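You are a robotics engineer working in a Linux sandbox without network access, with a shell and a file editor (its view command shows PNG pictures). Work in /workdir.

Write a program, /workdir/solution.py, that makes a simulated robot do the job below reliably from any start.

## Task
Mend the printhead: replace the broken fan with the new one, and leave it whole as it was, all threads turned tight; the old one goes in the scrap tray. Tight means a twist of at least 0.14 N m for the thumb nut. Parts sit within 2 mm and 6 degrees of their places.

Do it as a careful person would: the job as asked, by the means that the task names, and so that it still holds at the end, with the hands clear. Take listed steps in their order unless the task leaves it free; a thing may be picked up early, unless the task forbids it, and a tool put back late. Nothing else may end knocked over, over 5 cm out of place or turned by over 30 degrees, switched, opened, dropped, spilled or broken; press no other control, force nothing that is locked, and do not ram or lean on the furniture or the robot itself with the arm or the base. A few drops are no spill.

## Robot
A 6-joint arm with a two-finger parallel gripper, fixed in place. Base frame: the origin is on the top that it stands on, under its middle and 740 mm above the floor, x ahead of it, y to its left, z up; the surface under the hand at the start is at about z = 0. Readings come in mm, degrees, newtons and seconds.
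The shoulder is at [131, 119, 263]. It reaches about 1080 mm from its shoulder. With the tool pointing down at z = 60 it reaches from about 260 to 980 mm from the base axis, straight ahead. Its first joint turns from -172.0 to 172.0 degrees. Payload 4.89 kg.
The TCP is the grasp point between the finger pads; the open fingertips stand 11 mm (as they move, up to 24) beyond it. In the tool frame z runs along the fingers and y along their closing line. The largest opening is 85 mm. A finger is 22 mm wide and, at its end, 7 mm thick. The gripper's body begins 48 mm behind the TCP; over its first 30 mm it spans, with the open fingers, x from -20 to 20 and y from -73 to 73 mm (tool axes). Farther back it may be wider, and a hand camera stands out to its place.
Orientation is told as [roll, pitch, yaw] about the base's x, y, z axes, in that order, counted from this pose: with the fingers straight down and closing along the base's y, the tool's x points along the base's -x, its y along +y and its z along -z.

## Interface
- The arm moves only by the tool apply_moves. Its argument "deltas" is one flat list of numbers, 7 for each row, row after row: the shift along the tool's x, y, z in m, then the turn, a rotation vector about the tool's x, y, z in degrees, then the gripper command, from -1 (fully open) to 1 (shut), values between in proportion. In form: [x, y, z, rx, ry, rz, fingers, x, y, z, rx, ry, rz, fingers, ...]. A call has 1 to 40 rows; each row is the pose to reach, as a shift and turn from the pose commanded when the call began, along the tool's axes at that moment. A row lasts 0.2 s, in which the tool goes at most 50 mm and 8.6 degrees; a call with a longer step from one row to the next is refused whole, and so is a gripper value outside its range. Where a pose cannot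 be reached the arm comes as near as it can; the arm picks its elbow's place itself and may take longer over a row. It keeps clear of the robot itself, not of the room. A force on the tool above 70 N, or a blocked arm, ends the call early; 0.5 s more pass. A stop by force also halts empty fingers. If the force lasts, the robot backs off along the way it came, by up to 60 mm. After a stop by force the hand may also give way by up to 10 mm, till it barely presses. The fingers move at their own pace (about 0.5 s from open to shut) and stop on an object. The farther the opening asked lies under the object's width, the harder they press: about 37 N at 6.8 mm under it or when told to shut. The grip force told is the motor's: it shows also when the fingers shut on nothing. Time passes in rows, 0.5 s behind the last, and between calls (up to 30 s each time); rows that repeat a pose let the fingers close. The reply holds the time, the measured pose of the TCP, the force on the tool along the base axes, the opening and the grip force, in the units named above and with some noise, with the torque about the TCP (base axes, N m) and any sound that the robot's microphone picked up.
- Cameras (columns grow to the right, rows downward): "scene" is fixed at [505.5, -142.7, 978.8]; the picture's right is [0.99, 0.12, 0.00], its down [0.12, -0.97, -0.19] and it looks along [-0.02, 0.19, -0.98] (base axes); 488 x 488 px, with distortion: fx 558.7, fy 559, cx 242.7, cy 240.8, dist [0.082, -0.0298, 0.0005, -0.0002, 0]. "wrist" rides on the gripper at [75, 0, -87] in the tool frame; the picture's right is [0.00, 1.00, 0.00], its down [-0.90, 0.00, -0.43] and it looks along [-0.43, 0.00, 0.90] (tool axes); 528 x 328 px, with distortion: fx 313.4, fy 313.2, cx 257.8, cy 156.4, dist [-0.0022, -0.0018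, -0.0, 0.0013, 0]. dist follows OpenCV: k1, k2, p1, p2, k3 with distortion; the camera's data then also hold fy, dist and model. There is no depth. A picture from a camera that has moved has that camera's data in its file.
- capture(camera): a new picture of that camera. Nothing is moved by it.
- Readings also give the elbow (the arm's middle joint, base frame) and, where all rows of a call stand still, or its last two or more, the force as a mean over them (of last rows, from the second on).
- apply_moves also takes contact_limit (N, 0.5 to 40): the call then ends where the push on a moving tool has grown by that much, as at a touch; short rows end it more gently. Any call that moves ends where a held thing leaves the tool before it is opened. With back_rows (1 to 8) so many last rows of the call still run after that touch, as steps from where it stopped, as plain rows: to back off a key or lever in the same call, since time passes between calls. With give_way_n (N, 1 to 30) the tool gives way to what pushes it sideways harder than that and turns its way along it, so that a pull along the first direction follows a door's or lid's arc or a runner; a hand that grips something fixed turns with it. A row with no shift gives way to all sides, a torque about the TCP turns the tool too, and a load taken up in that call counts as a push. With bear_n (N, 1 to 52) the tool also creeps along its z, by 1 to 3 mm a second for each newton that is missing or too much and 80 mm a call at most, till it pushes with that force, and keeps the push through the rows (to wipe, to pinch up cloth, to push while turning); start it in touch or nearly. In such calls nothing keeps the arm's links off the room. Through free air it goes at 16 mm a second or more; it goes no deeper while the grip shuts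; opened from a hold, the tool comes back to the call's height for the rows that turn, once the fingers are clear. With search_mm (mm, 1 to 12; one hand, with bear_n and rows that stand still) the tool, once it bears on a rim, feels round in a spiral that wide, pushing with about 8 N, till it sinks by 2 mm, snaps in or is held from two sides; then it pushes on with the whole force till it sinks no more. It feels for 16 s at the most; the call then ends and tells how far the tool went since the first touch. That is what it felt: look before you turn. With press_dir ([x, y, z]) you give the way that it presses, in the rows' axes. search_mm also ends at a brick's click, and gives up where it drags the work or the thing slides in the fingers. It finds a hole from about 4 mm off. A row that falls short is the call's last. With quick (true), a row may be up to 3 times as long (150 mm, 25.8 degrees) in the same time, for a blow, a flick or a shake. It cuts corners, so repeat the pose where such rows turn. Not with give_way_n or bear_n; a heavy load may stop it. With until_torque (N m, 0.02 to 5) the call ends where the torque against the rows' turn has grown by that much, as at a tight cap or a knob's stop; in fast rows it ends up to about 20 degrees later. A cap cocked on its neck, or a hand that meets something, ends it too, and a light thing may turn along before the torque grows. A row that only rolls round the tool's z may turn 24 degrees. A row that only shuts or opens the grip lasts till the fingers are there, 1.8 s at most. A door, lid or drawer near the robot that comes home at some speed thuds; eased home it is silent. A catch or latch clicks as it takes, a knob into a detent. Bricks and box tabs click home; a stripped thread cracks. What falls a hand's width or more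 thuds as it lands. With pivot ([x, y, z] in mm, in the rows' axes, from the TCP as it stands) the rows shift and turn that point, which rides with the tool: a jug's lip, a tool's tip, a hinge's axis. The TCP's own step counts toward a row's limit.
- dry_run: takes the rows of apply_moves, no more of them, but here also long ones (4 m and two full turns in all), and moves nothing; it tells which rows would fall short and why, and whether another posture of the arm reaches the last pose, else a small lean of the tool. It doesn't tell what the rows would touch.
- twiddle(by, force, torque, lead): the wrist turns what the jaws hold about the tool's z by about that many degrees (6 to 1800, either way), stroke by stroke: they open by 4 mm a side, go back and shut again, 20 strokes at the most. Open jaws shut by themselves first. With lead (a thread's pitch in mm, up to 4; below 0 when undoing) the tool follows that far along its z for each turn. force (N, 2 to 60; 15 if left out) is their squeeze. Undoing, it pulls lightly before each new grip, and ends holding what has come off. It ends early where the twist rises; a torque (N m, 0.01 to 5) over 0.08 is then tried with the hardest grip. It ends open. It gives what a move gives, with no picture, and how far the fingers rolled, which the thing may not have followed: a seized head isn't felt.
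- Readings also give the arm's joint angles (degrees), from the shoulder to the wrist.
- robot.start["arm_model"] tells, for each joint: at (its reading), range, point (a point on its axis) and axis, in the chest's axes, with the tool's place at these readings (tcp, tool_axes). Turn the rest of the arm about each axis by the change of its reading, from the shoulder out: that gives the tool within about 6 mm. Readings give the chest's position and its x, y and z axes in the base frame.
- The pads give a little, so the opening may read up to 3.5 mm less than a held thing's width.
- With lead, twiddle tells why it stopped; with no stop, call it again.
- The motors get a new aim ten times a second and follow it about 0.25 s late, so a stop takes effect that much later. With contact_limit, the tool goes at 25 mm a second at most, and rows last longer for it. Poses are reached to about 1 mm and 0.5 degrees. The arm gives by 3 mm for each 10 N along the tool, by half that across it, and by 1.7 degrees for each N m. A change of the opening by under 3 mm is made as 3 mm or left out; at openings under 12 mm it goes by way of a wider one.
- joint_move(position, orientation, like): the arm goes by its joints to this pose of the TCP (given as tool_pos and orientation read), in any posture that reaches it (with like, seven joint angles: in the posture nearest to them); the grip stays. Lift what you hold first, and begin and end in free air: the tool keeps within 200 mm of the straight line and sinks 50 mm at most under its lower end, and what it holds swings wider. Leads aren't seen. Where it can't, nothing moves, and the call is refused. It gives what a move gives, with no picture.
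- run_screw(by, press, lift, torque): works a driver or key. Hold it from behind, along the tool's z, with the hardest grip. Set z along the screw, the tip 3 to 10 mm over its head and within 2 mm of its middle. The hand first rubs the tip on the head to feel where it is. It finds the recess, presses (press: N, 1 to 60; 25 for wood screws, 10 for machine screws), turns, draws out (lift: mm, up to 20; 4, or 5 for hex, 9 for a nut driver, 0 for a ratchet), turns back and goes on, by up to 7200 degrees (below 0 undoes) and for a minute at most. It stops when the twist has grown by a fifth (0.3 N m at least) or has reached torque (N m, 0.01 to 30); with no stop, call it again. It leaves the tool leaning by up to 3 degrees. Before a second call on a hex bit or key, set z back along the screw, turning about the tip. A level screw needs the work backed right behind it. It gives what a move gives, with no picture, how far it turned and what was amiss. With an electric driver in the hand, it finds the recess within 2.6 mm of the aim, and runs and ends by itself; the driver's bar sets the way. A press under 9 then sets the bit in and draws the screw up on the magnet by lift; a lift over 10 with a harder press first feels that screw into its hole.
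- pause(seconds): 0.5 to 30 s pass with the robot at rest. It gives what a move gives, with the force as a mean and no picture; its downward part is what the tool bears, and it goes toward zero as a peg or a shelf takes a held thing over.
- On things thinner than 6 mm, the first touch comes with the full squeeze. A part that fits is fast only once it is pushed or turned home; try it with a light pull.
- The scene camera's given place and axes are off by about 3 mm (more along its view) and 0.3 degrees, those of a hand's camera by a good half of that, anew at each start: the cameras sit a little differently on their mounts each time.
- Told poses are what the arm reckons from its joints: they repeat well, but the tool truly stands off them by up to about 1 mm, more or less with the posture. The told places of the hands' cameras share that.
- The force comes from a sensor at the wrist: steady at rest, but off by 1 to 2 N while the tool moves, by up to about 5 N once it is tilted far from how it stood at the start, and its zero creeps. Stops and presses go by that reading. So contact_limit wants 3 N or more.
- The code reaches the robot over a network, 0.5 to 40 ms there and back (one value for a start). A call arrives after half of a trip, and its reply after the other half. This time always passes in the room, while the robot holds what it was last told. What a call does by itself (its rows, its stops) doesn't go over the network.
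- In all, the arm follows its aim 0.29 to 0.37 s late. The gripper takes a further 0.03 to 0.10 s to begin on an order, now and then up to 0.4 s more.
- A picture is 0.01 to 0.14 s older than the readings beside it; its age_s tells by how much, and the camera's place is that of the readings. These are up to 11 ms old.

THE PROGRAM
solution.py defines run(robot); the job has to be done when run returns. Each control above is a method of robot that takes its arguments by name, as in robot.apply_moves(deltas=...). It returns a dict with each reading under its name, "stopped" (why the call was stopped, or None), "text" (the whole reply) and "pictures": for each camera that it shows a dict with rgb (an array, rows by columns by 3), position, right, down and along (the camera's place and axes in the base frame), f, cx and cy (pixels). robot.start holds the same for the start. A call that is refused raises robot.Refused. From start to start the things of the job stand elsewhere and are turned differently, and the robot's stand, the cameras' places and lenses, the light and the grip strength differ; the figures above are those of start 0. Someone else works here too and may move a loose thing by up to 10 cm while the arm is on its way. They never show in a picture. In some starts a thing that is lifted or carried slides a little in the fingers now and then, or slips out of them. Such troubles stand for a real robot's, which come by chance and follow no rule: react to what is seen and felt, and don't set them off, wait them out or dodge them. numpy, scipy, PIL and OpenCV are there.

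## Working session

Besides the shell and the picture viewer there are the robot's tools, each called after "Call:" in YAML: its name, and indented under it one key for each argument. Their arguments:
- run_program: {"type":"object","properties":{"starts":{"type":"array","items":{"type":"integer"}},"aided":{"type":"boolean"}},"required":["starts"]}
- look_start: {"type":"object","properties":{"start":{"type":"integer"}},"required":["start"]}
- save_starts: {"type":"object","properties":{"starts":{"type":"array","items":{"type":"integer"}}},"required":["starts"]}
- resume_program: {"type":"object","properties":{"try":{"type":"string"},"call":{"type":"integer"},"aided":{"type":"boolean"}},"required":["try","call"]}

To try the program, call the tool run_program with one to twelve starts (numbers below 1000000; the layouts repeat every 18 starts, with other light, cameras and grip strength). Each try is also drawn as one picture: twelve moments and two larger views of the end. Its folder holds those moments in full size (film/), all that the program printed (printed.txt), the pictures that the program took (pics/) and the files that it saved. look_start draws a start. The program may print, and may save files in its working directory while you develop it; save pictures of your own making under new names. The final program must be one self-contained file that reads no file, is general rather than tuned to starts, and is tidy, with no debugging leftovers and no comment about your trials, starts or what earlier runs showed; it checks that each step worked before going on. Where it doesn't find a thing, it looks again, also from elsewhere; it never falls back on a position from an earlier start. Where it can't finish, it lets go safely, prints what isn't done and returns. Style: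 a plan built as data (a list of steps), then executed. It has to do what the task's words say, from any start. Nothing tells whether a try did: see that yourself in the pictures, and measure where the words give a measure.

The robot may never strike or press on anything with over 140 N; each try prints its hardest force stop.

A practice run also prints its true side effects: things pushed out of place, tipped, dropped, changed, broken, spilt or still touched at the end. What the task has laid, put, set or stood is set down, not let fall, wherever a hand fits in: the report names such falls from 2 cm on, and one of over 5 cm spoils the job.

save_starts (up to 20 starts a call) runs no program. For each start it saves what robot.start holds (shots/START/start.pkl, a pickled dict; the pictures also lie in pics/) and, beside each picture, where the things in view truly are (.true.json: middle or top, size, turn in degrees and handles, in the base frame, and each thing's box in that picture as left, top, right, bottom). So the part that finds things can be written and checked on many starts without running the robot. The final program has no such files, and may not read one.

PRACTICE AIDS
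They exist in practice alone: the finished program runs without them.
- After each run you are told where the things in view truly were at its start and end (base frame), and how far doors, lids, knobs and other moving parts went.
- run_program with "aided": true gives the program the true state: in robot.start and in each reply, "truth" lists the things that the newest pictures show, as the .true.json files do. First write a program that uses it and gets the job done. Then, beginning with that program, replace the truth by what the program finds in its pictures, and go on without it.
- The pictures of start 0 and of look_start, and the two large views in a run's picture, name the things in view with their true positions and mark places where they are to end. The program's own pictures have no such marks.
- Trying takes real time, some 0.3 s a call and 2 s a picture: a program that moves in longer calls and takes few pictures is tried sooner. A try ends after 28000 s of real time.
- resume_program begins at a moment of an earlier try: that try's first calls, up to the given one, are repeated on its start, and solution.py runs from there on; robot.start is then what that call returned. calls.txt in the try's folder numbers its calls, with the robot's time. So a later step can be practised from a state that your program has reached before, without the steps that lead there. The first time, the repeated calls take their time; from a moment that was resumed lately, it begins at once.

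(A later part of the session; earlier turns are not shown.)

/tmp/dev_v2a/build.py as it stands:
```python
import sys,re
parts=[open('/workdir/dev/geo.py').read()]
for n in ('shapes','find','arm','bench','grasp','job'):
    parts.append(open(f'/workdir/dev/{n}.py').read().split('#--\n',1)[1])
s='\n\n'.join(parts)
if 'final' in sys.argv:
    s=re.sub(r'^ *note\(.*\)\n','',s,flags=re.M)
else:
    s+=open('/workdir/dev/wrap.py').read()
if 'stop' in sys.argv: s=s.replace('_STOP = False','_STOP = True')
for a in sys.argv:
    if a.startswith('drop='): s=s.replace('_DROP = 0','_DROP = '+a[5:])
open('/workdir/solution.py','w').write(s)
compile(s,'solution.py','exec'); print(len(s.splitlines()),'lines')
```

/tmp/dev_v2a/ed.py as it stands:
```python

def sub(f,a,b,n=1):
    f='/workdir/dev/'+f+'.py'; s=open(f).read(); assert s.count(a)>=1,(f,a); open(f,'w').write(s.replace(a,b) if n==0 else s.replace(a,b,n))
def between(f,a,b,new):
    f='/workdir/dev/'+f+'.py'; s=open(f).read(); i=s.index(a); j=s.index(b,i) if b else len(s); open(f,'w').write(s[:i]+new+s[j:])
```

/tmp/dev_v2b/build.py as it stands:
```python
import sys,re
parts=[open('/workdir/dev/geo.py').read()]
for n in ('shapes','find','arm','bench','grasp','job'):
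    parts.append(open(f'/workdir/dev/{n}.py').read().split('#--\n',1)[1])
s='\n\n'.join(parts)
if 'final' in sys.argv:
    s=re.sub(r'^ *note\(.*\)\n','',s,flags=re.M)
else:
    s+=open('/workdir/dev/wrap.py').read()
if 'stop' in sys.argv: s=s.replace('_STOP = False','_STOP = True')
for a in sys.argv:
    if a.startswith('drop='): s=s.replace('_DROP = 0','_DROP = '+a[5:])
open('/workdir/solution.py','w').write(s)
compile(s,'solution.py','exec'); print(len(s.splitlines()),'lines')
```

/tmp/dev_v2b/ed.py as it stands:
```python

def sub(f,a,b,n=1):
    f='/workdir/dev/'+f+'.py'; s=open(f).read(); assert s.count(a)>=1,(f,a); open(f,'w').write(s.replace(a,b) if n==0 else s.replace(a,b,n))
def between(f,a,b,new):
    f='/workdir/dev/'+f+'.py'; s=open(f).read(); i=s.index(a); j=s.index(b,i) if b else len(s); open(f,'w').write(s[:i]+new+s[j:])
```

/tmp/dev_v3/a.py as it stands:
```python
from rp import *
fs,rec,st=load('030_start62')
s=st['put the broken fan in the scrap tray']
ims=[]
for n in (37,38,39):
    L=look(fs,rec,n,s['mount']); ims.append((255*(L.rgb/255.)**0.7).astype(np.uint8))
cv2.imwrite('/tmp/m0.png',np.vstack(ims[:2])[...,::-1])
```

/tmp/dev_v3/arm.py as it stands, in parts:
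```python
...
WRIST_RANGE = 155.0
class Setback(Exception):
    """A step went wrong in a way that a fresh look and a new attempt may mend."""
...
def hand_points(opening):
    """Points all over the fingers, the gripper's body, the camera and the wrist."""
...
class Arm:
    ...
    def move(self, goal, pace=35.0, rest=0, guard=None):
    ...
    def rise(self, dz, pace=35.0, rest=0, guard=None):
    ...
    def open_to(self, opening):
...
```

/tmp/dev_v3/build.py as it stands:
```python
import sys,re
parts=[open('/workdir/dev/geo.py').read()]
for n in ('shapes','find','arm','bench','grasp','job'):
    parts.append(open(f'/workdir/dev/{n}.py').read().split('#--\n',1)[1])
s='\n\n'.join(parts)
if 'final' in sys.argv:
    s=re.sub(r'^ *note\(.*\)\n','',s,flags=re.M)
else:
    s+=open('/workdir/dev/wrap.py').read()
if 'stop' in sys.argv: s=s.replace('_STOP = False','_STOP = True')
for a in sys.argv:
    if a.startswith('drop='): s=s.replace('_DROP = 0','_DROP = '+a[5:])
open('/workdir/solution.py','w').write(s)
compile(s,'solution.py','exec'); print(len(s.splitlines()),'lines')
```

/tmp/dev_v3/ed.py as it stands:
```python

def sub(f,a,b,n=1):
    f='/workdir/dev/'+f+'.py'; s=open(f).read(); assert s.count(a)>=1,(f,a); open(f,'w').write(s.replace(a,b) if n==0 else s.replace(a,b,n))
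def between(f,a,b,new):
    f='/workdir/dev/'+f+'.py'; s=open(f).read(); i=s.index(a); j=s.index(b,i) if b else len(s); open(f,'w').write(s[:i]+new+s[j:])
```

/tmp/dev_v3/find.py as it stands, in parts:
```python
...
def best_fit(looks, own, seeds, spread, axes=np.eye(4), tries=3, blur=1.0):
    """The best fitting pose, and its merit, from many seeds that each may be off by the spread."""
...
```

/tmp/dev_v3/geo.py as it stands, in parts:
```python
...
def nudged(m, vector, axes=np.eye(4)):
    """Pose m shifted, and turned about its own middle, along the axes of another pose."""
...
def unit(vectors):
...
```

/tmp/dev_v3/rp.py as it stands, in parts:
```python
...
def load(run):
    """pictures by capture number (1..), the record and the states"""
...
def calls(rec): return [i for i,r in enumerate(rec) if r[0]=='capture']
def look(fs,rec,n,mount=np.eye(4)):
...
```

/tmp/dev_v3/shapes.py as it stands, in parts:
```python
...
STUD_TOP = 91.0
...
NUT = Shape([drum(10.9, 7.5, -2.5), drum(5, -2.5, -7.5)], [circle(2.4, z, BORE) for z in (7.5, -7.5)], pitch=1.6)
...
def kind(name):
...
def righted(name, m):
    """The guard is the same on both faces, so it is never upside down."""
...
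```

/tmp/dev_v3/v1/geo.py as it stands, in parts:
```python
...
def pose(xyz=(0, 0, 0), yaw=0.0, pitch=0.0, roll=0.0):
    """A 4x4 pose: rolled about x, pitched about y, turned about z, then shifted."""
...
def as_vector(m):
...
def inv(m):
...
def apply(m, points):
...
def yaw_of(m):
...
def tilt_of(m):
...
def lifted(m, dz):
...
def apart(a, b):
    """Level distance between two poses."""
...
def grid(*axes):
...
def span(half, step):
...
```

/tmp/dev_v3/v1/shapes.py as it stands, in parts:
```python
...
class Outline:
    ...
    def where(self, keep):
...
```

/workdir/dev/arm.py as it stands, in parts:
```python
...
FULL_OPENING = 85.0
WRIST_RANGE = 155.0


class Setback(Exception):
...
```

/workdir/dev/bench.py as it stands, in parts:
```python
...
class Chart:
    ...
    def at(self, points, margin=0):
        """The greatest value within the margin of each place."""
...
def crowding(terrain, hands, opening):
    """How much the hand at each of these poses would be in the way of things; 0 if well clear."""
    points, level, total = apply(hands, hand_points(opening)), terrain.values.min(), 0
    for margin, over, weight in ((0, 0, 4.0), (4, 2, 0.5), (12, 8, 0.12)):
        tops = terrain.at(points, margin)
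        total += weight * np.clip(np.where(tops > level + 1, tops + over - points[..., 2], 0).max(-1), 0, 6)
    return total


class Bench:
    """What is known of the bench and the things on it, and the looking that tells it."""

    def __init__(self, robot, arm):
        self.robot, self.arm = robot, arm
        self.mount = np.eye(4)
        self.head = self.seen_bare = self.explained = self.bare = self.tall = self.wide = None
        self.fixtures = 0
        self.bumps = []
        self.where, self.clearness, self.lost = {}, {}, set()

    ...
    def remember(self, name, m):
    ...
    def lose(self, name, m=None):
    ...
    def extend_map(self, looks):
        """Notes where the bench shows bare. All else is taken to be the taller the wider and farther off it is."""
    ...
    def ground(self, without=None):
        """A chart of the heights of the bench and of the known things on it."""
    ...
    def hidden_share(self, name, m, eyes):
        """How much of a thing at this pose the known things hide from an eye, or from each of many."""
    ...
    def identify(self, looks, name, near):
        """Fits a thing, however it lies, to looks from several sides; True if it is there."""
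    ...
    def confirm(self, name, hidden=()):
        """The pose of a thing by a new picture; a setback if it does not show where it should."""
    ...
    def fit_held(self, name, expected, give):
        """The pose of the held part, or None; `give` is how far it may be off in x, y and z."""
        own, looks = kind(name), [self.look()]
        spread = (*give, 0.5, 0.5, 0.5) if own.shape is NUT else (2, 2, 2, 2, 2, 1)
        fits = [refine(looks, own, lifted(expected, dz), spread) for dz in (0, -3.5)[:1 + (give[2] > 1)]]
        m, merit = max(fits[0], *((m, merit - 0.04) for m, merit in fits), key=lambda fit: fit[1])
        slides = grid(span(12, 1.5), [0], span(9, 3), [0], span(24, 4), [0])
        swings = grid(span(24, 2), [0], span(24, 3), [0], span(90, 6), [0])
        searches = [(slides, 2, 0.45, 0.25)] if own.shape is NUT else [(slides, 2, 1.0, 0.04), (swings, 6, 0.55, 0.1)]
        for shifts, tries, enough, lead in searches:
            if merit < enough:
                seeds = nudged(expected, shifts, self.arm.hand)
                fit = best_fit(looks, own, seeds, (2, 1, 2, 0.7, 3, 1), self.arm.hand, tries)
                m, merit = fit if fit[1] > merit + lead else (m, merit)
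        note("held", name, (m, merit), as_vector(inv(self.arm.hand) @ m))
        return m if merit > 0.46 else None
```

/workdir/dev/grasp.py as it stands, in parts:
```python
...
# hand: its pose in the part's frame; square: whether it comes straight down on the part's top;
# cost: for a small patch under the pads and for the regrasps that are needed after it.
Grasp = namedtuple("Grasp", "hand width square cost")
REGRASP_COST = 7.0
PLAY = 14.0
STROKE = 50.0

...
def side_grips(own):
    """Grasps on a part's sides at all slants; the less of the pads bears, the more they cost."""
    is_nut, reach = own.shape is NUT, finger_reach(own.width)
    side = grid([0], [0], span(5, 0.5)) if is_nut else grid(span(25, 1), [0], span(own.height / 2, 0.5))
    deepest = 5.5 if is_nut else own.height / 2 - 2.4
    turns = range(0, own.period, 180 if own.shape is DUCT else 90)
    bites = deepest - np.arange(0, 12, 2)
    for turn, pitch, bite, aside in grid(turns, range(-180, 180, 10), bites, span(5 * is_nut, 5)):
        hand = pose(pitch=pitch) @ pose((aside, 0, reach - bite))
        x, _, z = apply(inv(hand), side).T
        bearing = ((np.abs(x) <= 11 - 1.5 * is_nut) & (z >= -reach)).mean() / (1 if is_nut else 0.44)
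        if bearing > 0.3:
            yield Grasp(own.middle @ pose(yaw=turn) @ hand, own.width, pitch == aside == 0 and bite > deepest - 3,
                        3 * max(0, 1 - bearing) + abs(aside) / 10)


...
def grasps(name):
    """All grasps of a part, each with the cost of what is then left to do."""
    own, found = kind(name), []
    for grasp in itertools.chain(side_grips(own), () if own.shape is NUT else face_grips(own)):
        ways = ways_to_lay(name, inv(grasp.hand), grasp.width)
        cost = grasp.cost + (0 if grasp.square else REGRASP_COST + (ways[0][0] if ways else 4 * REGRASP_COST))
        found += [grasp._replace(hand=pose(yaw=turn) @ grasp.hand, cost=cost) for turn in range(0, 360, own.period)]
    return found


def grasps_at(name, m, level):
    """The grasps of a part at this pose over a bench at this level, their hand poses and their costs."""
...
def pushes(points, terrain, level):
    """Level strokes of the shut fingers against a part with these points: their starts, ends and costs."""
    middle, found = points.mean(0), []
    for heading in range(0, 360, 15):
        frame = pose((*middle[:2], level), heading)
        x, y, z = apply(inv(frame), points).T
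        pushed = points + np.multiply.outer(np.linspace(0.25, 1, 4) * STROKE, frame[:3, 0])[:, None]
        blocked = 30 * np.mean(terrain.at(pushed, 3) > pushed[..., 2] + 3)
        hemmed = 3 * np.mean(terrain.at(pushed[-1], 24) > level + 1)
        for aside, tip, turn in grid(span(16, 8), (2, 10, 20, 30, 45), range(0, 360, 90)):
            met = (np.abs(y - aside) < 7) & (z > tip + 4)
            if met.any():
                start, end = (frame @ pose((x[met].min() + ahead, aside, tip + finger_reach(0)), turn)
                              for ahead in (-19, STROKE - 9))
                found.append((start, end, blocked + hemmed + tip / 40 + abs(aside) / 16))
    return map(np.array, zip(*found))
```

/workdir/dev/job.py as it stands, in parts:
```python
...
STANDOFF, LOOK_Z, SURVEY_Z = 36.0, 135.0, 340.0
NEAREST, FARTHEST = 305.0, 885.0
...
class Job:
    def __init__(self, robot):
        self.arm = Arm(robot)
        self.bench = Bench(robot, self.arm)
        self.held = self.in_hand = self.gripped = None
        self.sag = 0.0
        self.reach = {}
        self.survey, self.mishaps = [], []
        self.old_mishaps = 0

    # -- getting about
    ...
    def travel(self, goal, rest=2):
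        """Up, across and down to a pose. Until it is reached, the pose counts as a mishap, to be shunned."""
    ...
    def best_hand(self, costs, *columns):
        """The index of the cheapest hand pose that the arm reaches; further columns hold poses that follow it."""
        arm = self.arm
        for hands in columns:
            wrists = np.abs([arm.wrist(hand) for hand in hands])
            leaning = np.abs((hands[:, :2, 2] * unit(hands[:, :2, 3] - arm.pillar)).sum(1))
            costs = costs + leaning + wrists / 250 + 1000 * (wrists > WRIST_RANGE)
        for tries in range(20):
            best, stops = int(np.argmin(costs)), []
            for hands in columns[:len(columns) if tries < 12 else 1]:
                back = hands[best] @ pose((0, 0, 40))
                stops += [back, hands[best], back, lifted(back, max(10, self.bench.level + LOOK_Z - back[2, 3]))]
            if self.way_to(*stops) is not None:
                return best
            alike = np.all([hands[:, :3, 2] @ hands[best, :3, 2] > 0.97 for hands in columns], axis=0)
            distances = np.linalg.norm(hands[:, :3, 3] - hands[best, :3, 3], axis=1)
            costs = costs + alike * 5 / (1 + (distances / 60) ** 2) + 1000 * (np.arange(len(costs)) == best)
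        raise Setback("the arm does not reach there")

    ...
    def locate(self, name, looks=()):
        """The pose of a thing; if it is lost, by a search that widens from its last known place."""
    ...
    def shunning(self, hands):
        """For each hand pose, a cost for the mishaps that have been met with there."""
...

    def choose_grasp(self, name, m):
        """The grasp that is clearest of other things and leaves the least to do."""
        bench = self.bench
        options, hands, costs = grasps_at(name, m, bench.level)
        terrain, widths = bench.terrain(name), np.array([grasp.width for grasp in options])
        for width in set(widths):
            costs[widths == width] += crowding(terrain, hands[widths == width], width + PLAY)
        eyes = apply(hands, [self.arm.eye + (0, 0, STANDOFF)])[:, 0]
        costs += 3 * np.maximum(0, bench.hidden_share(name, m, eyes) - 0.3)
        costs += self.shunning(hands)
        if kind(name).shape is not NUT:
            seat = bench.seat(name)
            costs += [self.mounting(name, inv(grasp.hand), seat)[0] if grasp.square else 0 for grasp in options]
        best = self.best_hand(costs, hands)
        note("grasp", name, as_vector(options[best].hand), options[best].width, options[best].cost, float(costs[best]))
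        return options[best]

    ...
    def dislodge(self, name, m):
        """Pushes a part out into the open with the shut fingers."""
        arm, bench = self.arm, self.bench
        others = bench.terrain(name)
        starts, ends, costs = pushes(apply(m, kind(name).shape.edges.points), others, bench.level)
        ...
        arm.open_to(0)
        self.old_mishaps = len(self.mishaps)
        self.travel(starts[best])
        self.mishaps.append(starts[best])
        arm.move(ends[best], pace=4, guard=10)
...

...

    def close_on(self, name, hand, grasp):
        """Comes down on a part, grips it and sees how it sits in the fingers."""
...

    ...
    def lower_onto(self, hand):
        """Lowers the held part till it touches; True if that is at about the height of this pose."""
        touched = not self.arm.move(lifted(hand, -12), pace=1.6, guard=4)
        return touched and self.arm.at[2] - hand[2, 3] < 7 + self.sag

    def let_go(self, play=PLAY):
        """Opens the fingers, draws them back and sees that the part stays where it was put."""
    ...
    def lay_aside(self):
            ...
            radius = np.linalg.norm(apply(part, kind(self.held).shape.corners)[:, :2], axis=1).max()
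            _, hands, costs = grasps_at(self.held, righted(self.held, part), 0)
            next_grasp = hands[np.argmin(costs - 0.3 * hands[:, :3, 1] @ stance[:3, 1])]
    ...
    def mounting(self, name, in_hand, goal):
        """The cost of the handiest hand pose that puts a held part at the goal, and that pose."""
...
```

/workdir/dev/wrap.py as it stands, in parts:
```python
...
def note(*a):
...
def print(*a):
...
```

```bash
cd /workdir/dev; cat > p1.py <<'E'
from ed import *
between('bench','''        slides = grid(span(12, 1.5)''','''        note("held"''','''        if own.shape is not NUT or merit < 0.45:
            seeds = nudged(expected, grid(span(12, 1.5), [0], span(9, 3), [0], span(24, 4), [0]), self.arm.hand)
            other, other_merit = best_fit(looks, own, seeds, (2, 1, 2, 0.7, 3, 1), self.arm.hand, tries=2)
            if other_merit > merit + (0.25 if own.shape is NUT else 0.04):
                m, merit = other, other_merit
''')
between('bench','''    points, level, total = apply(hands''','''

class Bench''','''    points, level, total = apply(hands, hand_points(opening)), terrain.values.min(), 0
    for margin, over, weight in ((0, 0, 4.0), (4, 2, 0.5), (12, 8, 0.12)):
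        tops = terrain.at(points, margin)
        depths = np.where(tops > level + 1, tops + over - points[..., 2], 0).clip(0)
        total += weight * (np.minimum(depths.max(-1), 6) + depths.mean(-1) / 2)
    return total
''')
sub('job','lifted(hand, -12), pace=1.6','lifted(hand, -12 - self.sag), pace=1.6')
sub('job','''        self.sag = 0.0
''','''        self.sag, self.misses = 0.0, 0
''')
sub('job','''        self.old_mishaps = 0
''','')
sub('job','''        self.old_mishaps = len(self.mishaps)
        self.bench.clearness.pop(name, None)
''','''        self.misses = 0
        self.bench.clearness.pop(name, None)
''')
sub('job','''            costs = costs + leaning + wrists / 250 + 1000 * (wrists > WRIST_RANGE)
''','''            stretch = np.linalg.norm(apply(hands, [WRIST_MIDDLE])[:, 0, :2] - arm.pillar, axis=1) - FARTHEST - 20
            costs = costs + leaning + stretch.clip(0) / 2 + wrists / 250 + 1000 * (wrists > WRIST_RANGE)
''')
sub('arm','''WRIST_RANGE = 155.0
''','''WRIST_RANGE = 155.0
WRIST_MIDDLE = (0, 0, 242.0)
''')
between('job','''    def choose_grasp(self, name, m):''','''    def close_on''','''    def useful_grasps(self, name, m, level):
        """Like grasps_at; a square grasp also costs what it would cost to mount the part with it."""
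        options, hands, costs = grasps_at(name, m, level)
        if kind(name).shape is not NUT:
            seat = self.bench.seat(name)
            costs += [self.mounting(name, inv(grasp.hand), seat)[0] if grasp.square else 0 for grasp in options]
        return options, hands, costs

    def choose_grasp(self, name, m):
        """The grasp that is clearest of other things and leaves the least to do."""
        bench = self.bench
        options, hands, costs = self.useful_grasps(name, m, bench.level)
        terrain, widths = bench.terrain(name), np.array([grasp.width for grasp in options])
        for width in set(widths):
            costs[widths == width] += crowding(terrain, hands[widths == width], width + PLAY)
        eyes = apply(hands, [self.arm.eye + (0, 0, STANDOFF)])[:, 0]
        costs += 3 * np.maximum(0, bench.hidden_share(name, m, eyes) - 0.3) + self.shunning(hands)
        best = self.best_hand(costs, hands)
        note("grasp", name, as_vector(options[best].hand), options[best].width, options[best].cost, float(costs[best]))
        return options[best]

    def is_wedged(self, name, m, grasp):
        """Whether a part lies low where the fingers find no room, or where they keep missing it."""
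        cramped = crowding(self.bench.ground(name), m @ grasp.hand, grasp.width + PLAY) > 12
        return (cramped or self.misses > 3) and kind(name).shape.foot(m) < self.bench.level + 20

    def dislodge(self, name, m):
        """Pushes a part out into the open with the shut fingers; False if there is no room for that."""
        arm, bench = self.arm, self.bench
        others = bench.terrain(name)
        starts, ends, costs = pushes(apply(m, kind(name).shape.edges.points), others, bench.level)
        costs += crowding(bench.terrain(), starts, 0) + self.shunning(starts)
        costs += np.max([crowding(others, starts + share * (ends - starts), 0) for share in (0.25, 0.5, 0.75, 1)], 0)
        reach = np.linalg.norm(ends[:, :2, 3] - arm.pillar, axis=1)
        costs += np.abs(reach - reach.clip(NEAREST + 40, FARTHEST - 40)) / 10
        best = self.best_hand(costs, ends, starts)
        note("push", name, as_vector(starts[best]), as_vector(ends[best]), float(costs[best]))
        if costs[best] > 14:
            return False
        self.misses = 0
        arm.open_to(0)
        self.travel(starts[best])
        self.mishaps.append(starts[best])
        bench.lose(name, ends[best] @ inv(starts[best]) @ m)
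        arm.move(ends[best], pace=4, guard=8)
        arm.move(pose(6 * unit(starts[best, :3, 3] - arm.at)) @ arm.hand, pace=4)
        arm.rise(60, pace=10, guard=10)
        return True

    def pick_up(self, name):
        """Takes a part and lifts it clear; True if it is held squarely from above."""
        arm, bench = self.arm, self.bench
        m = self.locate(name)
        on_studs = apart(m, bench.head) < 45 and m[2, 3] > bench.level + 45
        self.misses += 1
        for _ in range(3):
            grasp = self.choose_grasp(name, m)
            if self.is_wedged(name, m, grasp) and self.dislodge(name, m):
                raise Setback(f"the {name} had to be pushed clear")
            arm.open_to(grasp.width + PLAY)
            planned = m @ grasp.hand
            self.travel(planned @ pose((0, 0, max(STANDOFF, on_studs * (bench.level + 122 - planned[2, 3])))))
            m = bench.confirm(name)
            m = pose(m[:3, 3], yaw_of(m)) if tilt_of(m) < 2 else m
            hand = m @ grasp.hand
            if apart(hand, planned) < 3:
                break
        self.close_on(name, hand, grasp)
        foot = kind(name).shape.foot(m) - bench.level
        if not arm.rise(max(8, on_studs * (STUD_TOP + 4 - foot)), pace=4, guard=14):
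            arm.rise(hand[2, 3] - arm.at[2], pace=4, guard=6)
            self.mishaps.append(hand)
            self.let_go()
            raise Setback(f"the {name} does not come free")
        return grasp.square

''')
sub('job','''grasps_at(self.held, righted(self.held, part), 0)''','''self.useful_grasps(self.held, righted(self.held, part), 0)''')
between('grasp','''        frame = pose((*middle[:2], level), heading)''','''        x, y, z''','''        frame = pose((*middle[:2], points[:, 2].min()), heading)
''')
E
python3 p1.py; grep -n "def pushes" -A18 grasp.py; python3 a.py
```

```text
82:def pushes(points, terrain, level):
83-    """Level strokes of the shut fingers against a part with these points: their starts, ends and costs."""
84-    middle, found = points.mean(0), []
85-    for heading in range(0, 360, 15):
86-        frame = pose((*middle[:2], points[:, 2].min()), heading)
87-        x, y, z = apply(inv(frame), points).T
88-        pushed = points + np.multiply.outer(np.linspace(0.25, 1, 4) * STROKE, frame[:3, 0])[:, None]
89-        blocked = 30 * np.mean(terrain.at(pushed, 3) > pushed[..., 2] + 3)
90-        hemmed = 3 * np.mean(terrain.at(pushed[-1], 24) > level + 1)
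91-        for aside, tip, turn in grid(span(16, 8), (2, 10, 20, 30, 45), range(0, 360, 90)):
92-            met = (np.abs(y - aside) < 7) & (z > tip + 4)
93-            if met.any():
94-                start, end = (frame @ pose((x[met].min() + ahead, aside, tip + finger_reach(0)), turn)
95-                              for ahead in (-19, STROKE - 9))
96-                found.append((start, end, blocked + hemmed + tip / 40 + abs(aside) / 16))
97-    return map(np.array, zip(*found))
True
[ 58.2   13.65  30.52 -43.17  34.04 -44.49]
2336 0.6398956775665283
[ 76.17 -50.61  44.6   90.03] [76.15  9.39 44.6 ] 3.8 0.7 0.7
[ 76.17 -50.61  44.6  -89.97] [76.15  9.39 44.6 ] 3.8 0.7 0.7
[ 68.17 -50.61  44.6   90.03] [68.15  9.39 44.6 ] 3.3 0.7 1.5
[ 68.17 -50.61  44.6  -89.97] [68.15  9.39 44.6 ] 3.3 0.7 1.5
[ 84.39 -48.69  44.6  -74.97] [68.84  9.26 44.6 ] 3.7 0.7 1.5
[ 84.39 -48.69  44.6  105.03] [68.84  9.26 44.6 ] 3.7 0.7 1.5
True
[ 54.5   -0.01  32.35 -32.35  47.69 -63.89]
2352 0.6421825885772705
[ 71.19  52.77  44.7  -90.1 ] [71.08 -7.23 44.7 ] 4.6 0.8 0.7
[71.19 52.77 44.7  89.9 ] [71.08 -7.23 44.7 ] 4.6 0.8 0.7
[  39.24  -62.56   44.7  -120.1 ] [ 69.34 -10.65  44.7 ] 4.6 0.7 1.4
[ 39.24 -62.56  44.7   59.9 ] [ 69.34 -10.65  44.7 ] 4.6 0.7 1.4
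[ 57.24  50.78  44.7  104.9 ] [72.67 -7.2  44.7 ] 3.7 0.9 3.8
[ 57.24  50.78  44.7  -75.1 ] [72.67 -7.2  44.7 ] 3.7 0.9 3.8
```

```bash
cd /workdir/dev; cat > p1.py <<'E'
from ed import *
sub('job','''        """Whether a part lies low where the fingers find no room, or where they keep missing it."""
        cramped = crowding(self.bench.ground(name), m @ grasp.hand, grasp.width + PLAY) > 12
        return (cramped or self.misses > 3) and kind(name).shape.foot(m) < self.bench.level + 20
''','''        """Whether a part lies low where the fingers find no room, or where they have missed it three times."""
        cramped = self.approaches == 1 and crowding(self.bench.ground(name), m @ grasp.hand, grasp.width + PLAY) > 12
        return (cramped or self.approaches % 4 == 0) and kind(name).shape.foot(m) < self.bench.level + 20
''')
sub('job','self.misses','self.approaches',0)
E
python3 p1.py; cat > a.py <<'E'
from rp import *
fs,rec,st=load('032_start68'); s=st['put the broken fan in the scrap tray']
class A: pass
b=Bench(None,A); b.head=s['head']; b.mount=s['mount']; b.where=dict(s['where'])
b.extend_map([look(fs,rec,k,s['mount']) for k in range(1,16) if rec[calls(rec)[k-1]][1]['camera']=='wrist'])
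b.fixtures=b.wide
m=pose((581,249,11),-44,0,90); b.remember('nut 2',m); b.extend_map([])
o,h,c=grasps_at('nut 2',m,b.level); cr=crowding(b.terrain('nut 2'),h,36)
for k in np.argsort(c+cr)[:8]: print(h[k][:3,2],h[k][:3,0],round(c[k],1),round(cr[k],1))
n=np.array([0.326,-0.946]); print([round(float(b.terrain('nut 2').at(np.array([581,249])-n*d))) for d in range(-10,150,10)])
E
python3 a.py
```

```text
[-0.45 -0.46  0.77] [0.53 0.55 0.64] 9.4 28.9
[-0.53 -0.55  0.64] [-0.45 -0.46 -0.77] 9.5 28.8
[-0.45 -0.46  0.77] [0.53 0.55 0.64] 9.3 29.4
[-0.53 -0.55  0.64] [-0.45 -0.46 -0.77] 10.2 28.5
[-0.45 -0.46  0.77] [0.53 0.55 0.64] 10.2 28.7
[-0.41 -0.67  0.62] [-0.59 -0.32 -0.74] 10.9 28.1
[-0.45 -0.46  0.77] [0.53 0.55 0.64] 10.7 28.4
[-0.53 -0.55  0.64] [-0.45 -0.46 -0.77] 10.9 28.7
[0, 0, 0, 50, 69, 86, 104, 122, 153, 183, 210, 242, 273, 280, 280, 280]
```

```bash
cd /workdir; python3 dev/build.py stress=8
```

```text
1948 lines
```

Call:
run_program:
  starts: [76,75,68,80,81,82]
  aided: true

```text
start 76: the program ran to its end; ended at 1801 s after 1120 calls; force stops 0; side effects: none; picture: runs/033_start76/film.png
truly, at the start (base frame, mm): new fan middle [641.0, 158.0, 8.0], turned -104.0 degrees; fan duct middle [520.0, 80.0, 68.0], turned 0.0 degrees; fan guard middle [510.0, 80.0, 79.0], turned 0.0 degrees; thumb nut middle [530.0, 100.0, 91.0], turned 0.0 degrees; thumb nut middle [490.0, 60.0, 91.0], turned 0.0 degrees; broken fan middle [510.0, 80.0, 54.0], turned 0.0 degrees; scrap tray top [722.0, 31.0, 4.0], turned 171.0 degrees; leaflet middle [500.0, 333.0, 133.0], turned -1.0 degrees; scrap tray middle [722.0, 31.0, 15.0], turned 171.0 degrees
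truly, at the end (base frame, mm): new fan middle [510.0, 80.0, 53.0], turned 0.0 degrees; fan duct middle [519.0, 80.0, 68.0], turned 0.0 degrees; fan guard middle [510.0, 80.0, 79.0], turned 0.0 degrees; thumb nut middle [530.0, 100.0, 91.0], turned -64.0 degrees; thumb nut middle [490.0, 60.0, 91.0], turned 19.0 degrees; broken fan middle [724.0, 31.0, 12.0], turned -10.0 degrees; scrap tray top [722.0, 31.0, 4.0], turned 171.0 degrees; leaflet middle [500.0, 333.0, 133.0], turned -1.0 degrees; scrap tray middle [722.0, 31.0, 15.0], turned 171.0 degrees
stress 0 nut 1: the nut 1 is not where it was
stress 7 drop guard: the hand met something on its way down
stress 7 drop guard: the guard had to be pushed clear
done: inspect the printhead

start 75: the program ran to its end; ended at 1425 s after 1002 calls; force stops 0; side effects: head nut1 on the floor; picture: runs/033_start75/film.png
truly, at the start (base frame, mm): new fan middle [303.0, 674.0, 8.0], turned -111.0 degrees; fan duct middle [180.0, 780.0, 68.0], turned -90.0 degrees; fan guard middle [180.0, 790.0, 79.0], turned -90.0 degrees; thumb nut middle [200.0, 770.0, 91.0], turned -90.0 degrees; thumb nut middle [160.0, 810.0, 91.0], turned -90.0 degrees; broken fan middle [180.0, 790.0, 54.0], turned -90.0 degrees; scrap tray top [108.0, 581.0, 4.0], turned 18.0 degrees; thing middle [505.0, 330.0, 83.0], turned 90.0 degrees
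truly, at the end (base frame, mm): new fan middle [21.0, 831.0, 8.0], turned 71.0 degrees; fan duct middle [310.0, 820.0, 7.0], turned -88.0 degrees; fan guard middle [67.0, 728.0, 5.0], turned -89.0 degrees; thumb nut middle [230.0, 611.0, 8.0], turned -13.0 degrees; broken fan middle [180.0, 790.0, 54.0], turned -90.0 degrees; scrap tray top [108.0, 581.0, 4.0], turned 18.0 degrees; scrap tray middle [108.0, 581.0, 15.0], turned 18.0 degrees; leaflet middle [501.0, 841.0, 133.0], turned -80.0 degrees; thing middle [505.0, 330.0, 83.0], turned 90.0 degrees
take the guard off: the part slipped out of the fingers
stress 1 nut 1: the nut 1 is not where it was
stress 4 nut 2: the nut 2 is nowhere to be seen
STRESS FAILED 4 nut 2

start 68: the program ran to its end; ended at 1692 s after 1090 calls; force stops 1, the hardest at 70 N; side effects: none; picture: runs/033_start68/film.png
truly, at the start (base frame, mm): new fan middle [530.0, -29.0, 8.0], turned -150.0 degrees; fan duct middle [470.0, 80.0, 68.0], turned 0.0 degrees; fan guard middle [460.0, 80.0, 79.0], turned 0.0 degrees; thumb nut middle [480.0, 100.0, 91.0], turned 0.0 degrees; thumb nut middle [440.0, 60.0, 91.0], turned 0.0 degrees; broken fan middle [460.0, 80.0, 54.0], turned 0.0 degrees; scrap tray top [720.0, 85.0, 4.0], turned 0.0 degrees; scrap tray middle [720.0, 85.0, 15.0], turned 0.0 degrees; leaflet middle [455.0, 327.0, 133.0], turned 19.0 degrees
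truly, at the end (base frame, mm): new fan middle [696.0, 50.0, 12.0], turned -5.0 degrees; fan duct middle [459.0, -105.0, 7.0], turned -30.0 degrees; fan guard middle [578.0, 145.0, 5.0], turned -4.0 degrees; thumb nut middle [619.0, -20.0, 8.0], turned 179.0 degrees; broken fan middle [460.0, 80.0, 54.0], turned 0.0 degrees; scrap tray top [717.0, 79.0, 4.0], turned -5.0 degrees; scrap tray middle [717.0, 79.0, 15.0], turned -5.0 degrees; leaflet middle [455.0, 327.0, 133.0], turned 20.0 degrees; thing middle [920.0, 405.0, 83.0], turned 180.0 degrees
stress 1 nut 2: the hand met something on its way
stress 2 new fan: the new fan had to be pushed clear
stress 2 new fan: the fingers did not get hold of the new fan
stress 2 new fan: the hand met something on its way down
STRESS FAILED 2 new fan

start 80: the program ran to its end; ended at 1543 s after 834 calls; force stops 0; side effects: none; picture: runs/033_start80/film.png
truly, at the start (base frame, mm): new fan middle [634.0, 139.0, 8.0], turned -128.0 degrees; fan duct middle [520.0, 80.0, 68.0], turned 0.0 degrees; fan guard middle [510.0, 80.0, 79.0], turned 0.0 degrees; thumb nut middle [530.0, 100.0, 91.0], turned 0.0 degrees; thumb nut middle [490.0, 60.0, 91.0], turned 0.0 degrees; broken fan middle [510.0, 80.0, 54.0], turned 0.0 degrees; scrap tray top [770.0, 85.0, 4.0], turned 0.0 degrees; leaflet middle [600.0, 383.0, 133.0], turned 5.0 degrees
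truly, at the end (base frame, mm): new fan middle [510.0, 80.0, 53.0], turned -90.0 degrees; fan duct middle [519.0, 80.0, 68.0], turned 0.0 degrees; fan guard middle [510.0, 80.0, 79.0], turned 0.0 degrees; thumb nut middle [530.0, 100.0, 91.0], turned 14.0 degrees; thumb nut middle [490.0, 60.0, 91.0], turned 28.0 degrees; broken fan middle [771.0, 85.0, 12.0], turned 0.0 degrees; scrap tray top [770.0, 85.0, 4.0], turned 0.0 degrees; leaflet middle [600.0, 383.0, 133.0], turned 5.0 degrees; scrap tray middle [770.0, 85.0, 15.0], turned 0.0 degrees
done: inspect the printhead

start 81: the program ran to its end; ended at 2018 s after 1326 calls; force stops 0; side effects: none; picture: runs/033_start81/film.png
truly, at the start (base frame, mm): new fan middle [547.0, -369.0, 8.0], turned -9.0 degrees; fan duct middle [424.0, -311.0, 68.0], turned -45.0 degrees; fan guard middle [417.0, -304.0, 79.0], turned -45.0 degrees; thumb nut middle [445.0, -304.0, 91.0], turned -45.0 degrees; thumb nut middle [389.0, -304.0, 91.0], turned -45.0 degrees; broken fan middle [417.0, -304.0, 54.0], turned -45.0 degrees; scrap tray top [605.0, -484.0, 4.0], turned -45.0 degrees; scrap tray middle [605.0, -484.0, 15.0], turned -45.0 degrees; leaflet middle [586.0, -76.0, 133.0], turned -40.0 degrees
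truly, at the end (base frame, mm): new fan middle [612.0, -435.0, 12.0], turned 141.0 degrees; fan duct middle [374.0, -481.0, 7.0], turned -47.0 degrees; fan guard middle [477.0, -204.0, 5.0], turned -45.0 degrees; thumb nut middle [516.0, -392.0, 8.0], turned 32.0 degrees; thumb nut middle [336.0, -357.0, 8.0], turned 33.0 degrees; broken fan middle [417.0, -305.0, 54.0], turned -45.0 degrees; scrap tray top [603.0, -467.0, 4.0], turned -39.0 degrees; scrap tray middle [603.0, -467.0, 15.0], turned -39.0 degrees; leaflet middle [586.0, -76.0, 133.0], turned -40.0 degrees
stress 5 new fan: the new fan had to be pushed clear
stress 5 new fan: the fingers did not get hold of the new fan
STRESS FAILED 5 new fan

start 82: the program ran to its end; ended at 2211 s after 1495 calls; force stops 0; side effects: none; picture: runs/033_start82/film.png
truly, at the start (base frame, mm): new fan middle [197.0, 811.0, 8.0], turned 66.0 degrees; fan duct middle [180.0, 680.0, 68.0], turned -90.0 degrees; fan guard middle [180.0, 690.0, 79.0], turned -90.0 degrees; thumb nut middle [200.0, 670.0, 91.0], turned -90.0 degrees; thumb nut middle [160.0, 710.0, 91.0], turned -90.0 degrees; broken fan middle [180.0, 690.0, 54.0], turned -90.0 degrees; scrap tray top [185.0, 430.0, 4.0], turned -90.0 degrees; thing middle [505.0, 230.0, 83.0], turned 90.0 degrees; stepper driver middle [195.0, 76.0, 18.0], turned -90.0 degrees; plug-in relay middle [195.0, 32.0, 18.0], turned -90.0 degrees; scrap tray middle [185.0, 430.0, 15.0], turned -90.0 degrees; parts holder middle [170.0, 10.0, 7.0], turned -90.0 degrees
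truly, at the end (base frame, mm): new fan middle [197.0, 815.0, 8.0], turned 70.0 degrees; fan duct middle [27.0, 678.0, 7.0], turned 49.0 degrees; fan guard middle [121.0, 419.0, 9.0], turned -94.0 degrees; thumb nut middle [270.0, 661.0, 8.0], turned -30.0 degrees; thumb nut middle [81.0, 811.0, 8.0], turned -97.0 degrees; broken fan middle [180.0, 690.0, 54.0], turned -90.0 degrees; scrap tray top [154.0, 441.0, 4.0], turned -94.0 degrees; scrap tray middle [154.0, 441.0, 15.0], turned -94.0 degrees; leaflet middle [496.0, 594.0, 133.0], turned -82.0 degrees; thing middle [505.0, 230.0, 83.0], turned 90.0 degrees
stress 0 drop nut 2: the nut 2 is not where it was
stress 6 guard: the fingers did not get hold of the guard
stress 6 guard: the guard had to be pushed clear
STRESS FAILED 6 guard
```

```bash
cd /workdir; for r in 68 81 82; do echo "--- $r"; tac runs/033_start$r/trace.txt | awk '{print} /TOSSED/{exit}' | tac | grep -E "#|==" | cut -c1-190 | head -16; done; grep -B6 -A4 "met something on its way$" runs/033_start68/trace.txt | cut -c1-220
```

```text
--- 68
   # identify new fan [708.17  55.98  11.31] yaw -4.8 tilt 0.1 merit 0.84 TRUE [([709.0, 57.0, 12.0], -5.0, 0)]
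   # grasp new fan [  0.    0.   16.3  -0.   -0.  -90. ] 50 0.42 29.07 TRUE [([709.0, 57.0, 12.0], -5.0, 0)]
   # push new fan [737.8   96.93  37.73   0.     0.   -45.  ] [695.38  54.5   37.73   0.     0.   -45.  ] 13.55 TRUE [([709.0, 57.0, 12.0], -5.0, 0)]
== stress 2 new fan: the new fan had to be pushed clear
   # identify new fan [692.33  18.22  11.18] yaw -91.5 tilt 0.6 merit 0.80 TRUE [([693.0, 19.0, 12.0], -1.0, 0)]
   # grasp new fan [  0.    0.   16.3  -0.   -0.  -90. ] 50 0.42 1.22 TRUE [([693.0, 19.0, 12.0], -1.0, 0)]
   # confirm new fan [692.38  18.04  11.32] yaw 88.4 tilt 0.3 merit 0.78 TRUE [([693.0, 19.0, 12.0], -1.0, 0)]
== stress 2 new fan: the fingers did not get hold of the new fan
   # identify new fan [692.51  19.32  11.54] yaw -1.4 tilt 0.7 merit 0.80 TRUE [([693.0, 20.0, 12.0], -1.0, 0)]
   # grasp new fan [  0.    0.   16.3  -0.   -0.  -90. ] 50 0.42 5.22 TRUE [([693.0, 20.0, 12.0], -1.0, 0)]
   # confirm new fan [692.78  19.2   11.06] yaw 88.5 tilt 0.7 merit 0.85 TRUE [([693.0, 20.0, 12.0], -1.0, 0)]
== stress 2 new fan: the fingers did not get hold of the new fan
   # identify new fan [692.8   21.2   11.09] yaw -1.2 tilt 0.7 merit 0.84 TRUE [([693.0, 22.0, 12.0], -1.0, 0)]
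   # grasp new fan [  0.    0.   16.3  -0.   -0.  -90. ] 50 0.42 9.22 TRUE [([693.0, 22.0, 12.0], -1.0, 0)]
   # confirm new fan [693.19  20.94  10.91] yaw 88.8 tilt 0.9 merit 0.78 TRUE [([693.0, 22.0, 12.0], -1.0, 0)]
== stress 2 new fan: the fingers did not get hold of the new fan
--- 81
   # identify new fan [ 609.94 -464.03   11.41] yaw 19.3 tilt 0.2 merit 0.86 TRUE [([610.0, -463.0, 12.0], 109.0, 0)]
   # grasp new fan [  0.    0.   16.3  -0.   -0.  -90. ] 50 0.42 28.77 TRUE [([610.0, -463.0, 12.0], 109.0, 0)]
   # push new fan [ 573.26 -494.45   37.81    0.      0.    -60.  ] [ 625.22 -464.45   37.81    0.      0.    -60.  ] 11.43 TRUE [([610.0, -463.0, 12.0], 109.0, 0)]
== stress 5 new fan: the new fan had to be pushed clear
   # identify new fan [ 646.16 -440.58   11.65] yaw 39.2 tilt 0.3 merit 0.72 TRUE [([647.0, -440.0, 12.0], 129.0, 0)]
   # grasp new fan [  0.    0.   16.3   0.    0.  180. ] 50 0.42 0.73 TRUE [([647.0, -440.0, 12.0], 129.0, 0)]
   # confirm new fan [ 646.   -440.73   11.41] yaw 129.1 tilt 0.6 merit 0.93 TRUE [([647.0, -440.0, 12.0], 129.0, 0)]
== stress 5 new fan: the fingers did not get hold of the new fan
   # identify new fan [ 643.66 -442.55   11.41] yaw -141.1 tilt 0.4 merit 0.79 TRUE [([644.0, -442.0, 12.0], 129.0, 0)]
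   # grasp new fan [  0.    0.   16.3   0.    0.  180. ] 50 0.42 4.76 TRUE [([644.0, -442.0, 12.0], 129.0, 0)]
   # confirm new fan [ 643.54 -442.58   11.56] yaw 128.8 tilt 0.5 merit 0.94 TRUE [([644.0, -442.0, 12.0], 129.0, 0)]
== stress 5 new fan: the fingers did not get hold of the new fan
   # identify new fan [ 641.01 -444.76   11.79] yaw 129.3 tilt 0.3 merit 0.80 TRUE [([642.0, -444.0, 12.0], 129.0, 0)]
   # grasp new fan [  0.    0.   16.3   0.    0.  180. ] 50 0.42 8.71 TRUE [([642.0, -444.0, 12.0], 129.0, 0)]
   # confirm new fan [ 641.06 -445.02   11.35] yaw 129.2 tilt 0.7 merit 0.94 TRUE [([642.0, -444.0, 12.0], 129.0, 0)]
== stress 5 new fan: the fingers did not get hold of the new fan
--- 82
   # identify guard [156.45 419.72   8.75] yaw 89.4 tilt 0.3 merit 0.74 TRUE [([156.0, 419.0, 9.0], -91.0, 0)]
   # grasp guard [  0.    0.   19.3   0.    0.  180. ] 50 0.73 29.44 TRUE [([156.0, 419.0, 9.0], -91.0, 0)]
   # push guard [199.58 451.53  30.08   0.     0.    45.  ] [157.15 409.1   30.08   0.     0.    45.  ] 14.35 TRUE [([156.0, 419.0, 9.0], -91.0, 0)]
   # confirm guard [156.24 419.55   8.5 ] yaw -90.6 tilt 0.3 merit 0.79 TRUE [([156.0, 419.0, 9.0], -91.0, 0)]
== stress 6 guard: the fingers did not get hold of the guard
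   # identify guard [159.22 420.31   8.5 ] yaw 89.3 tilt 0.2 merit 0.70 TRUE [([158.0, 420.0, 9.0], -91.0, 0)]
   # grasp guard [ 0.   0.  19.3  0.   0.  90. ] 50 0.73 30.70 TRUE [([158.0, 420.0, 9.0], -91.0, 0)]
   # confirm guard [158.66 420.33   8.83] yaw -90.6 tilt 1.1 merit 0.83 TRUE [([158.0, 420.0, 9.0], -91.0, 0)]
== stress 6 guard: the fingers did not get hold of the guard
   # identify guard [159.32 420.39   8.6 ] yaw 89.3 tilt 0.4 merit 0.70 TRUE [([158.0, 419.0, 9.0], -91.0, 0)]
   # grasp guard [  0.    0.   19.3   0.    0.  180. ] 50 0.73 33.48 TRUE [([158.0, 419.0, 9.0], -91.0, 0)]
   # confirm guard [158.85 420.3    8.61] yaw -90.6 tilt 0.2 merit 0.76 TRUE [([158.0, 419.0, 9.0], -91.0, 0)]
== stress 6 guard: the fingers did not get hold of the guard
   # identify guard [161.76 420.7    8.21] yaw 89.0 tilt 0.2 merit 0.70 TRUE [([161.0, 420.0, 9.0], -91.0, 0)]
   # grasp guard [ 0.   0.  19.3  0.   0.  90. ] 50 0.73 34.72 TRUE [([161.0, 420.0, 9.0], -91.0, 0)]
   # push guard [161.76 464.79  29.61   0.     0.    90.  ] [161.76 404.79  29.61   0.     0.    90.  ] 11.34 TRUE [([161.0, 420.0, 9.0], -91.0, 0)]
330 apply [21] t639.4 [589.3, 186.3, 104.6] [-1.3, -9.9, -10.9] F[0.0, -0.2, 0.5] Tz-0.02 w36.8 f0.0 j7 18.1  
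331 apply [10, 6] t642.0 [590.6, 187.2, 68.8] [-1.8, -9.8, -10.8] F[-0.1, -0.5, 0.5] Tz0.0 w36.8 f0.0 j7 18.4  
332 capture wrist pic 56
   # confirm nut 2 [592.55 184.61  10.78] yaw -103.1 tilt 91.4 merit 0.84 TRUE [([559.0, 79.0, 8.0], 27.0, 0), ([593.0, 185.0, 11.0], -101.0, 90)]
333 apply [9, 7] t644.6 [596.9, 184.1, 34.4] [-1.4, -8.7, -11.3] F[-0.1, -0.3, 0.7] Tz-0.01 w36.8 f0.0 j7 18.2  
334 apply [3] t645.4 [597.6, 183.7, 34.2] [-1.2, -8.7, -11.4] F[-0.5, -0.2, -0.1] Tz0.0 w23.7 f0.1 j7 18.1  stopped in row 1: the force on the tool passed its limit at 70 N (the readi
== stress 1 nut 2: the hand met something on its way
   # grasp nut 2 [ -0.   -23.32   3.46  76.58 -76.58  64.26] 22 14.81 16.16 TRUE [([559.0, 79.0, 8.0], 27.0, 0), ([592.0, 185.0, 11.0], -101.0, 90)]
336 apply [2] t646.8 [597.5, 183.7, 34.2] [-1.2, -8.7, -11.4] F[-0.6, -0.1, 0.1] Tz0.0 w35.6 f0.0 j7 18.1  
338 apply [11] t649.6 [590.6, 186.1, 105.0] [-1.2, -8.7, -11.4] F[0.0, -0.4, 0.0] Tz0.01 w35.6 f0.2 j7 18.5  
339 apply [10, 6] t652.2 [591.8, 186.0, 69.4] [-1.2, -8.7, -11.9] F[-0.1, -0.4, 0.5] Tz-0.01 w35.6 f0.1 j7 19.0  
```

```bash
cd /workdir/dev; cat > p1.py <<'E'
from ed import *
sub('grasp','''# cost: for a small patch under the pads and for the regrasps that are needed after it.
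Grasp = namedtuple("Grasp", "hand width square cost")''','''# cost: for a small patch under the pads and for the regrasps that are needed after it; opening: on the way in.
Grasp = namedtuple("Grasp", "hand width square cost opening", defaults=[None])''')
sub('grasp','PLAY = 14.0\n','PLAY, LEAST_PLAY = 14.0, 6.0\n')
sub('grasp','''        bearing = ((np.abs(x) <= 11 - 1.5 * is_nut) & (z >= -reach)).mean() / (1 if is_nut else 0.44)
''','''        overlap = 3 * is_nut * abs(hand[2, 0])
        bearing = ((np.abs(x) <= 11 - 1.5 * is_nut) & (z >= overlap - reach)).mean() / (1 if is_nut else 0.44)
''')
sub('grasp','''        found += [grasp._replace(hand=pose(yaw=turn) @ grasp.hand, cost=cost) for turn in range(0, 360, own.period)]
''','''        hands = [pose(yaw=turn) @ grasp.hand for turn in range(0, 360, own.period)]
        found += [grasp._replace(hand=hand, cost=cost + 2 * (play < PLAY), opening=grasp.width + play)
                  for hand in hands for play in (PLAY, LEAST_PLAY)]
''')
between('grasp','''        pushed = points +''','''        for aside''','''        pushed = points + np.multiply.outer(np.linspace(0, STROKE, 11), frame[:3, 0])[:, None]
        sunk = terrain.at(pushed) > pushed[..., 2] + 3
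        blocked = 60 * np.logical_or.accumulate(sunk & ~sunk[0]).mean()
        hemmed = 3 * np.mean(terrain.at(pushed[-1], 24) > level + 1)
''')
sub('job','''        terrain, widths = bench.terrain(name), np.array([grasp.width for grasp in options])
        for width in set(widths):
            costs[widths == width] += crowding(terrain, hands[widths == width], width + PLAY)
''','''        terrain, openings = bench.terrain(name), np.array([grasp.opening for grasp in options])
        for opening in set(openings):
            costs[openings == opening] += crowding(terrain, hands[openings == opening], opening)
''')
sub('job','grasp.width + PLAY','grasp.opening',0)
sub('job','''        m = self.locate(name)
        on_studs''','''        m = self.locate(name)
        if self.approaches and apart(m, bench.where["tray"]) < 130:
            bench.lose("tray")
        self.locate("tray")
        on_studs''')
sub('job','''        self.approaches = 0
        arm.open_to(0)
''','''        arm.open_to(0)
''')
sub('job','''        cramped = self.approaches == 1 and crowding(self.bench.ground(name), m @ grasp.hand, grasp.opening) > 12
        return (cramped or self.approaches % 4 == 0) and kind(name).shape.foot(m) < self.bench.level + 20
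''','''        cramped = crowding(self.bench.ground(name), m @ grasp.hand, grasp.opening) > 12
        due = self.approaches % 2 == 1 if cramped else self.approaches % 4 == 0
        return due and kind(name).shape.foot(m) < self.bench.level + 20
''')
sub('job','''        """Whether a part lies low where the fingers find no room, or where they have missed it three times."""
''','''        """Whether it is time for a push: often where the fingers have no room, seldom where they just miss."""
''')
sub('job','if costs[best] > 14:','if costs[best] > 12:')
E
python3 p1.py; cat > a.py <<'E'
from rp import *
import time
for nm in ('nut 1','duct','guard','new fan'):
    t=time.time(); print(nm,len(grasps(nm)),time.time()-t)
for run,step,m,n in (('031_start68','take the duct off',None,83),('031_start62','fit the duct',None,66)):
    fs,rec,st=load(run); s=st[step]
    class A: pass
    b=Bench(None,A); b.head=s['head']; b.mount=s['mount']; b.where=dict(s['where'])
    b.extend_map([look(fs,rec,k,s['mount']) for k in range(1,8) if rec[calls(rec)[k-1]][1]['camera']=='wrist'])
    looks=[look(fs,rec,k,s['mount']) for k in (n-3,n-2,n-1)]
    near=np.array([518,92,30.]) if '68' in run else np.array([564,80,30.])
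    print(b.identify(looks,'duct',near)); m=b.where['duct']; print(as_vector(inv(b.head)@m))
    def show(nm,m,fr):
        others=b.terrain(nm)
        starts,ends,costs=pushes(apply(m,kind(nm).shape.edges.points),others,b.level); c0=costs.copy()
        c1=crowding(b.terrain(),starts,0); c2=np.max([crowding(others,starts+sh*(ends-starts),0) for sh in (.25,.5,.75,1)],0)
        costs=c0+c1+c2
        for k in np.argsort(costs)[:4:2]: print('  push',as_vector(inv(fr)@starts[k])[[0,1,2,5]],(inv(fr)@ends[k])[:3,3],round(c0[k],1),round(c1[k],1),round(c2[k],1))
    show('duct',m,b.head)
T=b.where['tray']
for x,y,yaw in ((-11,-28,0),(5,3,26),(-24,-29,0),(15,20,10),(18,0,45)):
    m=T@pose((x,y,-3.5),yaw); b.remember('new fan',m); t=time.time()
    o,h,c=grasps_at('new fan',m,b.level); op=np.array([g.opening for g in o]); cr=0*c
    for w in set(op): cr[op==w]=crowding(b.terrain('new fan'),h[op==w],w)
    k=np.argmin(c+cr); print(x,y,yaw,as_vector(o[k].hand),o[k].opening,round(c[k],1),round(cr[k],1),time.time()-t); show('new fan',m,T)
m=pose((500,0,7.5)); t=time.time(); o,h,c=grasps_at('nut 1',m,0); print(len(o),crowding(b.terrain(),h,36).shape,time.time()-t)
E
python3 a.py
```

```text
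nut 1 14976 0.3449075222015381
duct 912 0.1889946460723877
guard 1472 0.1786196231842041
new fan 1760 0.1135704517364502
True
[ 58.2   13.65  30.52 -43.17  34.04 -44.49]
  push [ 76.17 -50.61  44.6   90.03] [76.15  9.39 44.6 ] 3.8 0.7 0.7
  push [ 68.17 -50.61  44.6   90.03] [68.15  9.39 44.6 ] 3.3 0.7 1.5
True
[ 54.5   -0.01  32.35 -32.35  47.69 -63.89]
  push [ 71.19  52.77  44.7  -90.1 ] [71.08 -7.23 44.7 ] 4.7 0.8 0.7
  push [  39.24  -62.56   44.7  -120.1 ] [ 69.34 -10.65  44.7 ] 4.8 0.7 1.4
-11 -28 0 [ 0.   0.  16.3  0.   0.  90. ] 64.0 0.4 28.8 0.027249813079833984
  push [-11.01 -72.01  22.98 -90.04] [-10.97 -12.01  22.98] 7.1 27.9 28.5
  push [-19.01 -72.01  22.98 -90.04] [-18.97 -12.01  22.99] 7.6 27.9 28.5
5 3 26 [-12.15   0.    21.04   0.   -30.     0.  ] 64.0 9.9 6.3 0.026415109634399414
  push [ 5.05 52.48 22.98 -0.04] [ 5.01 -7.52 22.97] 14.8 28.4 28.4
  push [ 5.05 52.48 22.98 89.96] [ 5.01 -7.52 22.97] 14.8 28.5 28.5
-24 -29 0 [ -0.   -11.15  19.31  23.51 -23.51  87.75] 64.0 9.5 3.9 0.026866674423217773
  push [-67.99 -28.97  23.01  -0.04] [ -7.99 -29.01  22.97] 6.8 3.8 28.8
  push [-67.99 -20.97  23.01  -0.04] [ -7.99 -21.01  22.97] 7.3 3.8 28.8
15 20 10 [ 0.   0.  16.3  0.   0.   0. ] 64.0 0.4 29.1 0.027225732803344727
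  push [15.05 65.3  22.98 -0.04] [15.01  5.3  22.98] 10.1 28.6 28.6
  push [23.05 66.8  22.98 -0.04] [23.01  6.8  22.97] 10.6 28.4 28.6
18 0 45 [  0.    0.   16.3  -0.   -0.  -90. ] 64.0 0.4 28.9 0.028243541717529297
  push [ 52.61  29.17  22.95 -60.04] [ 0.63 -0.8  22.99] 14.4 29.1 28.4
  push [ 49.15  31.09  22.95 -45.04] [  6.7  -11.31  22.98] 14.8 28.9 28.4
5040 (5040,) 0.3691880702972412
```

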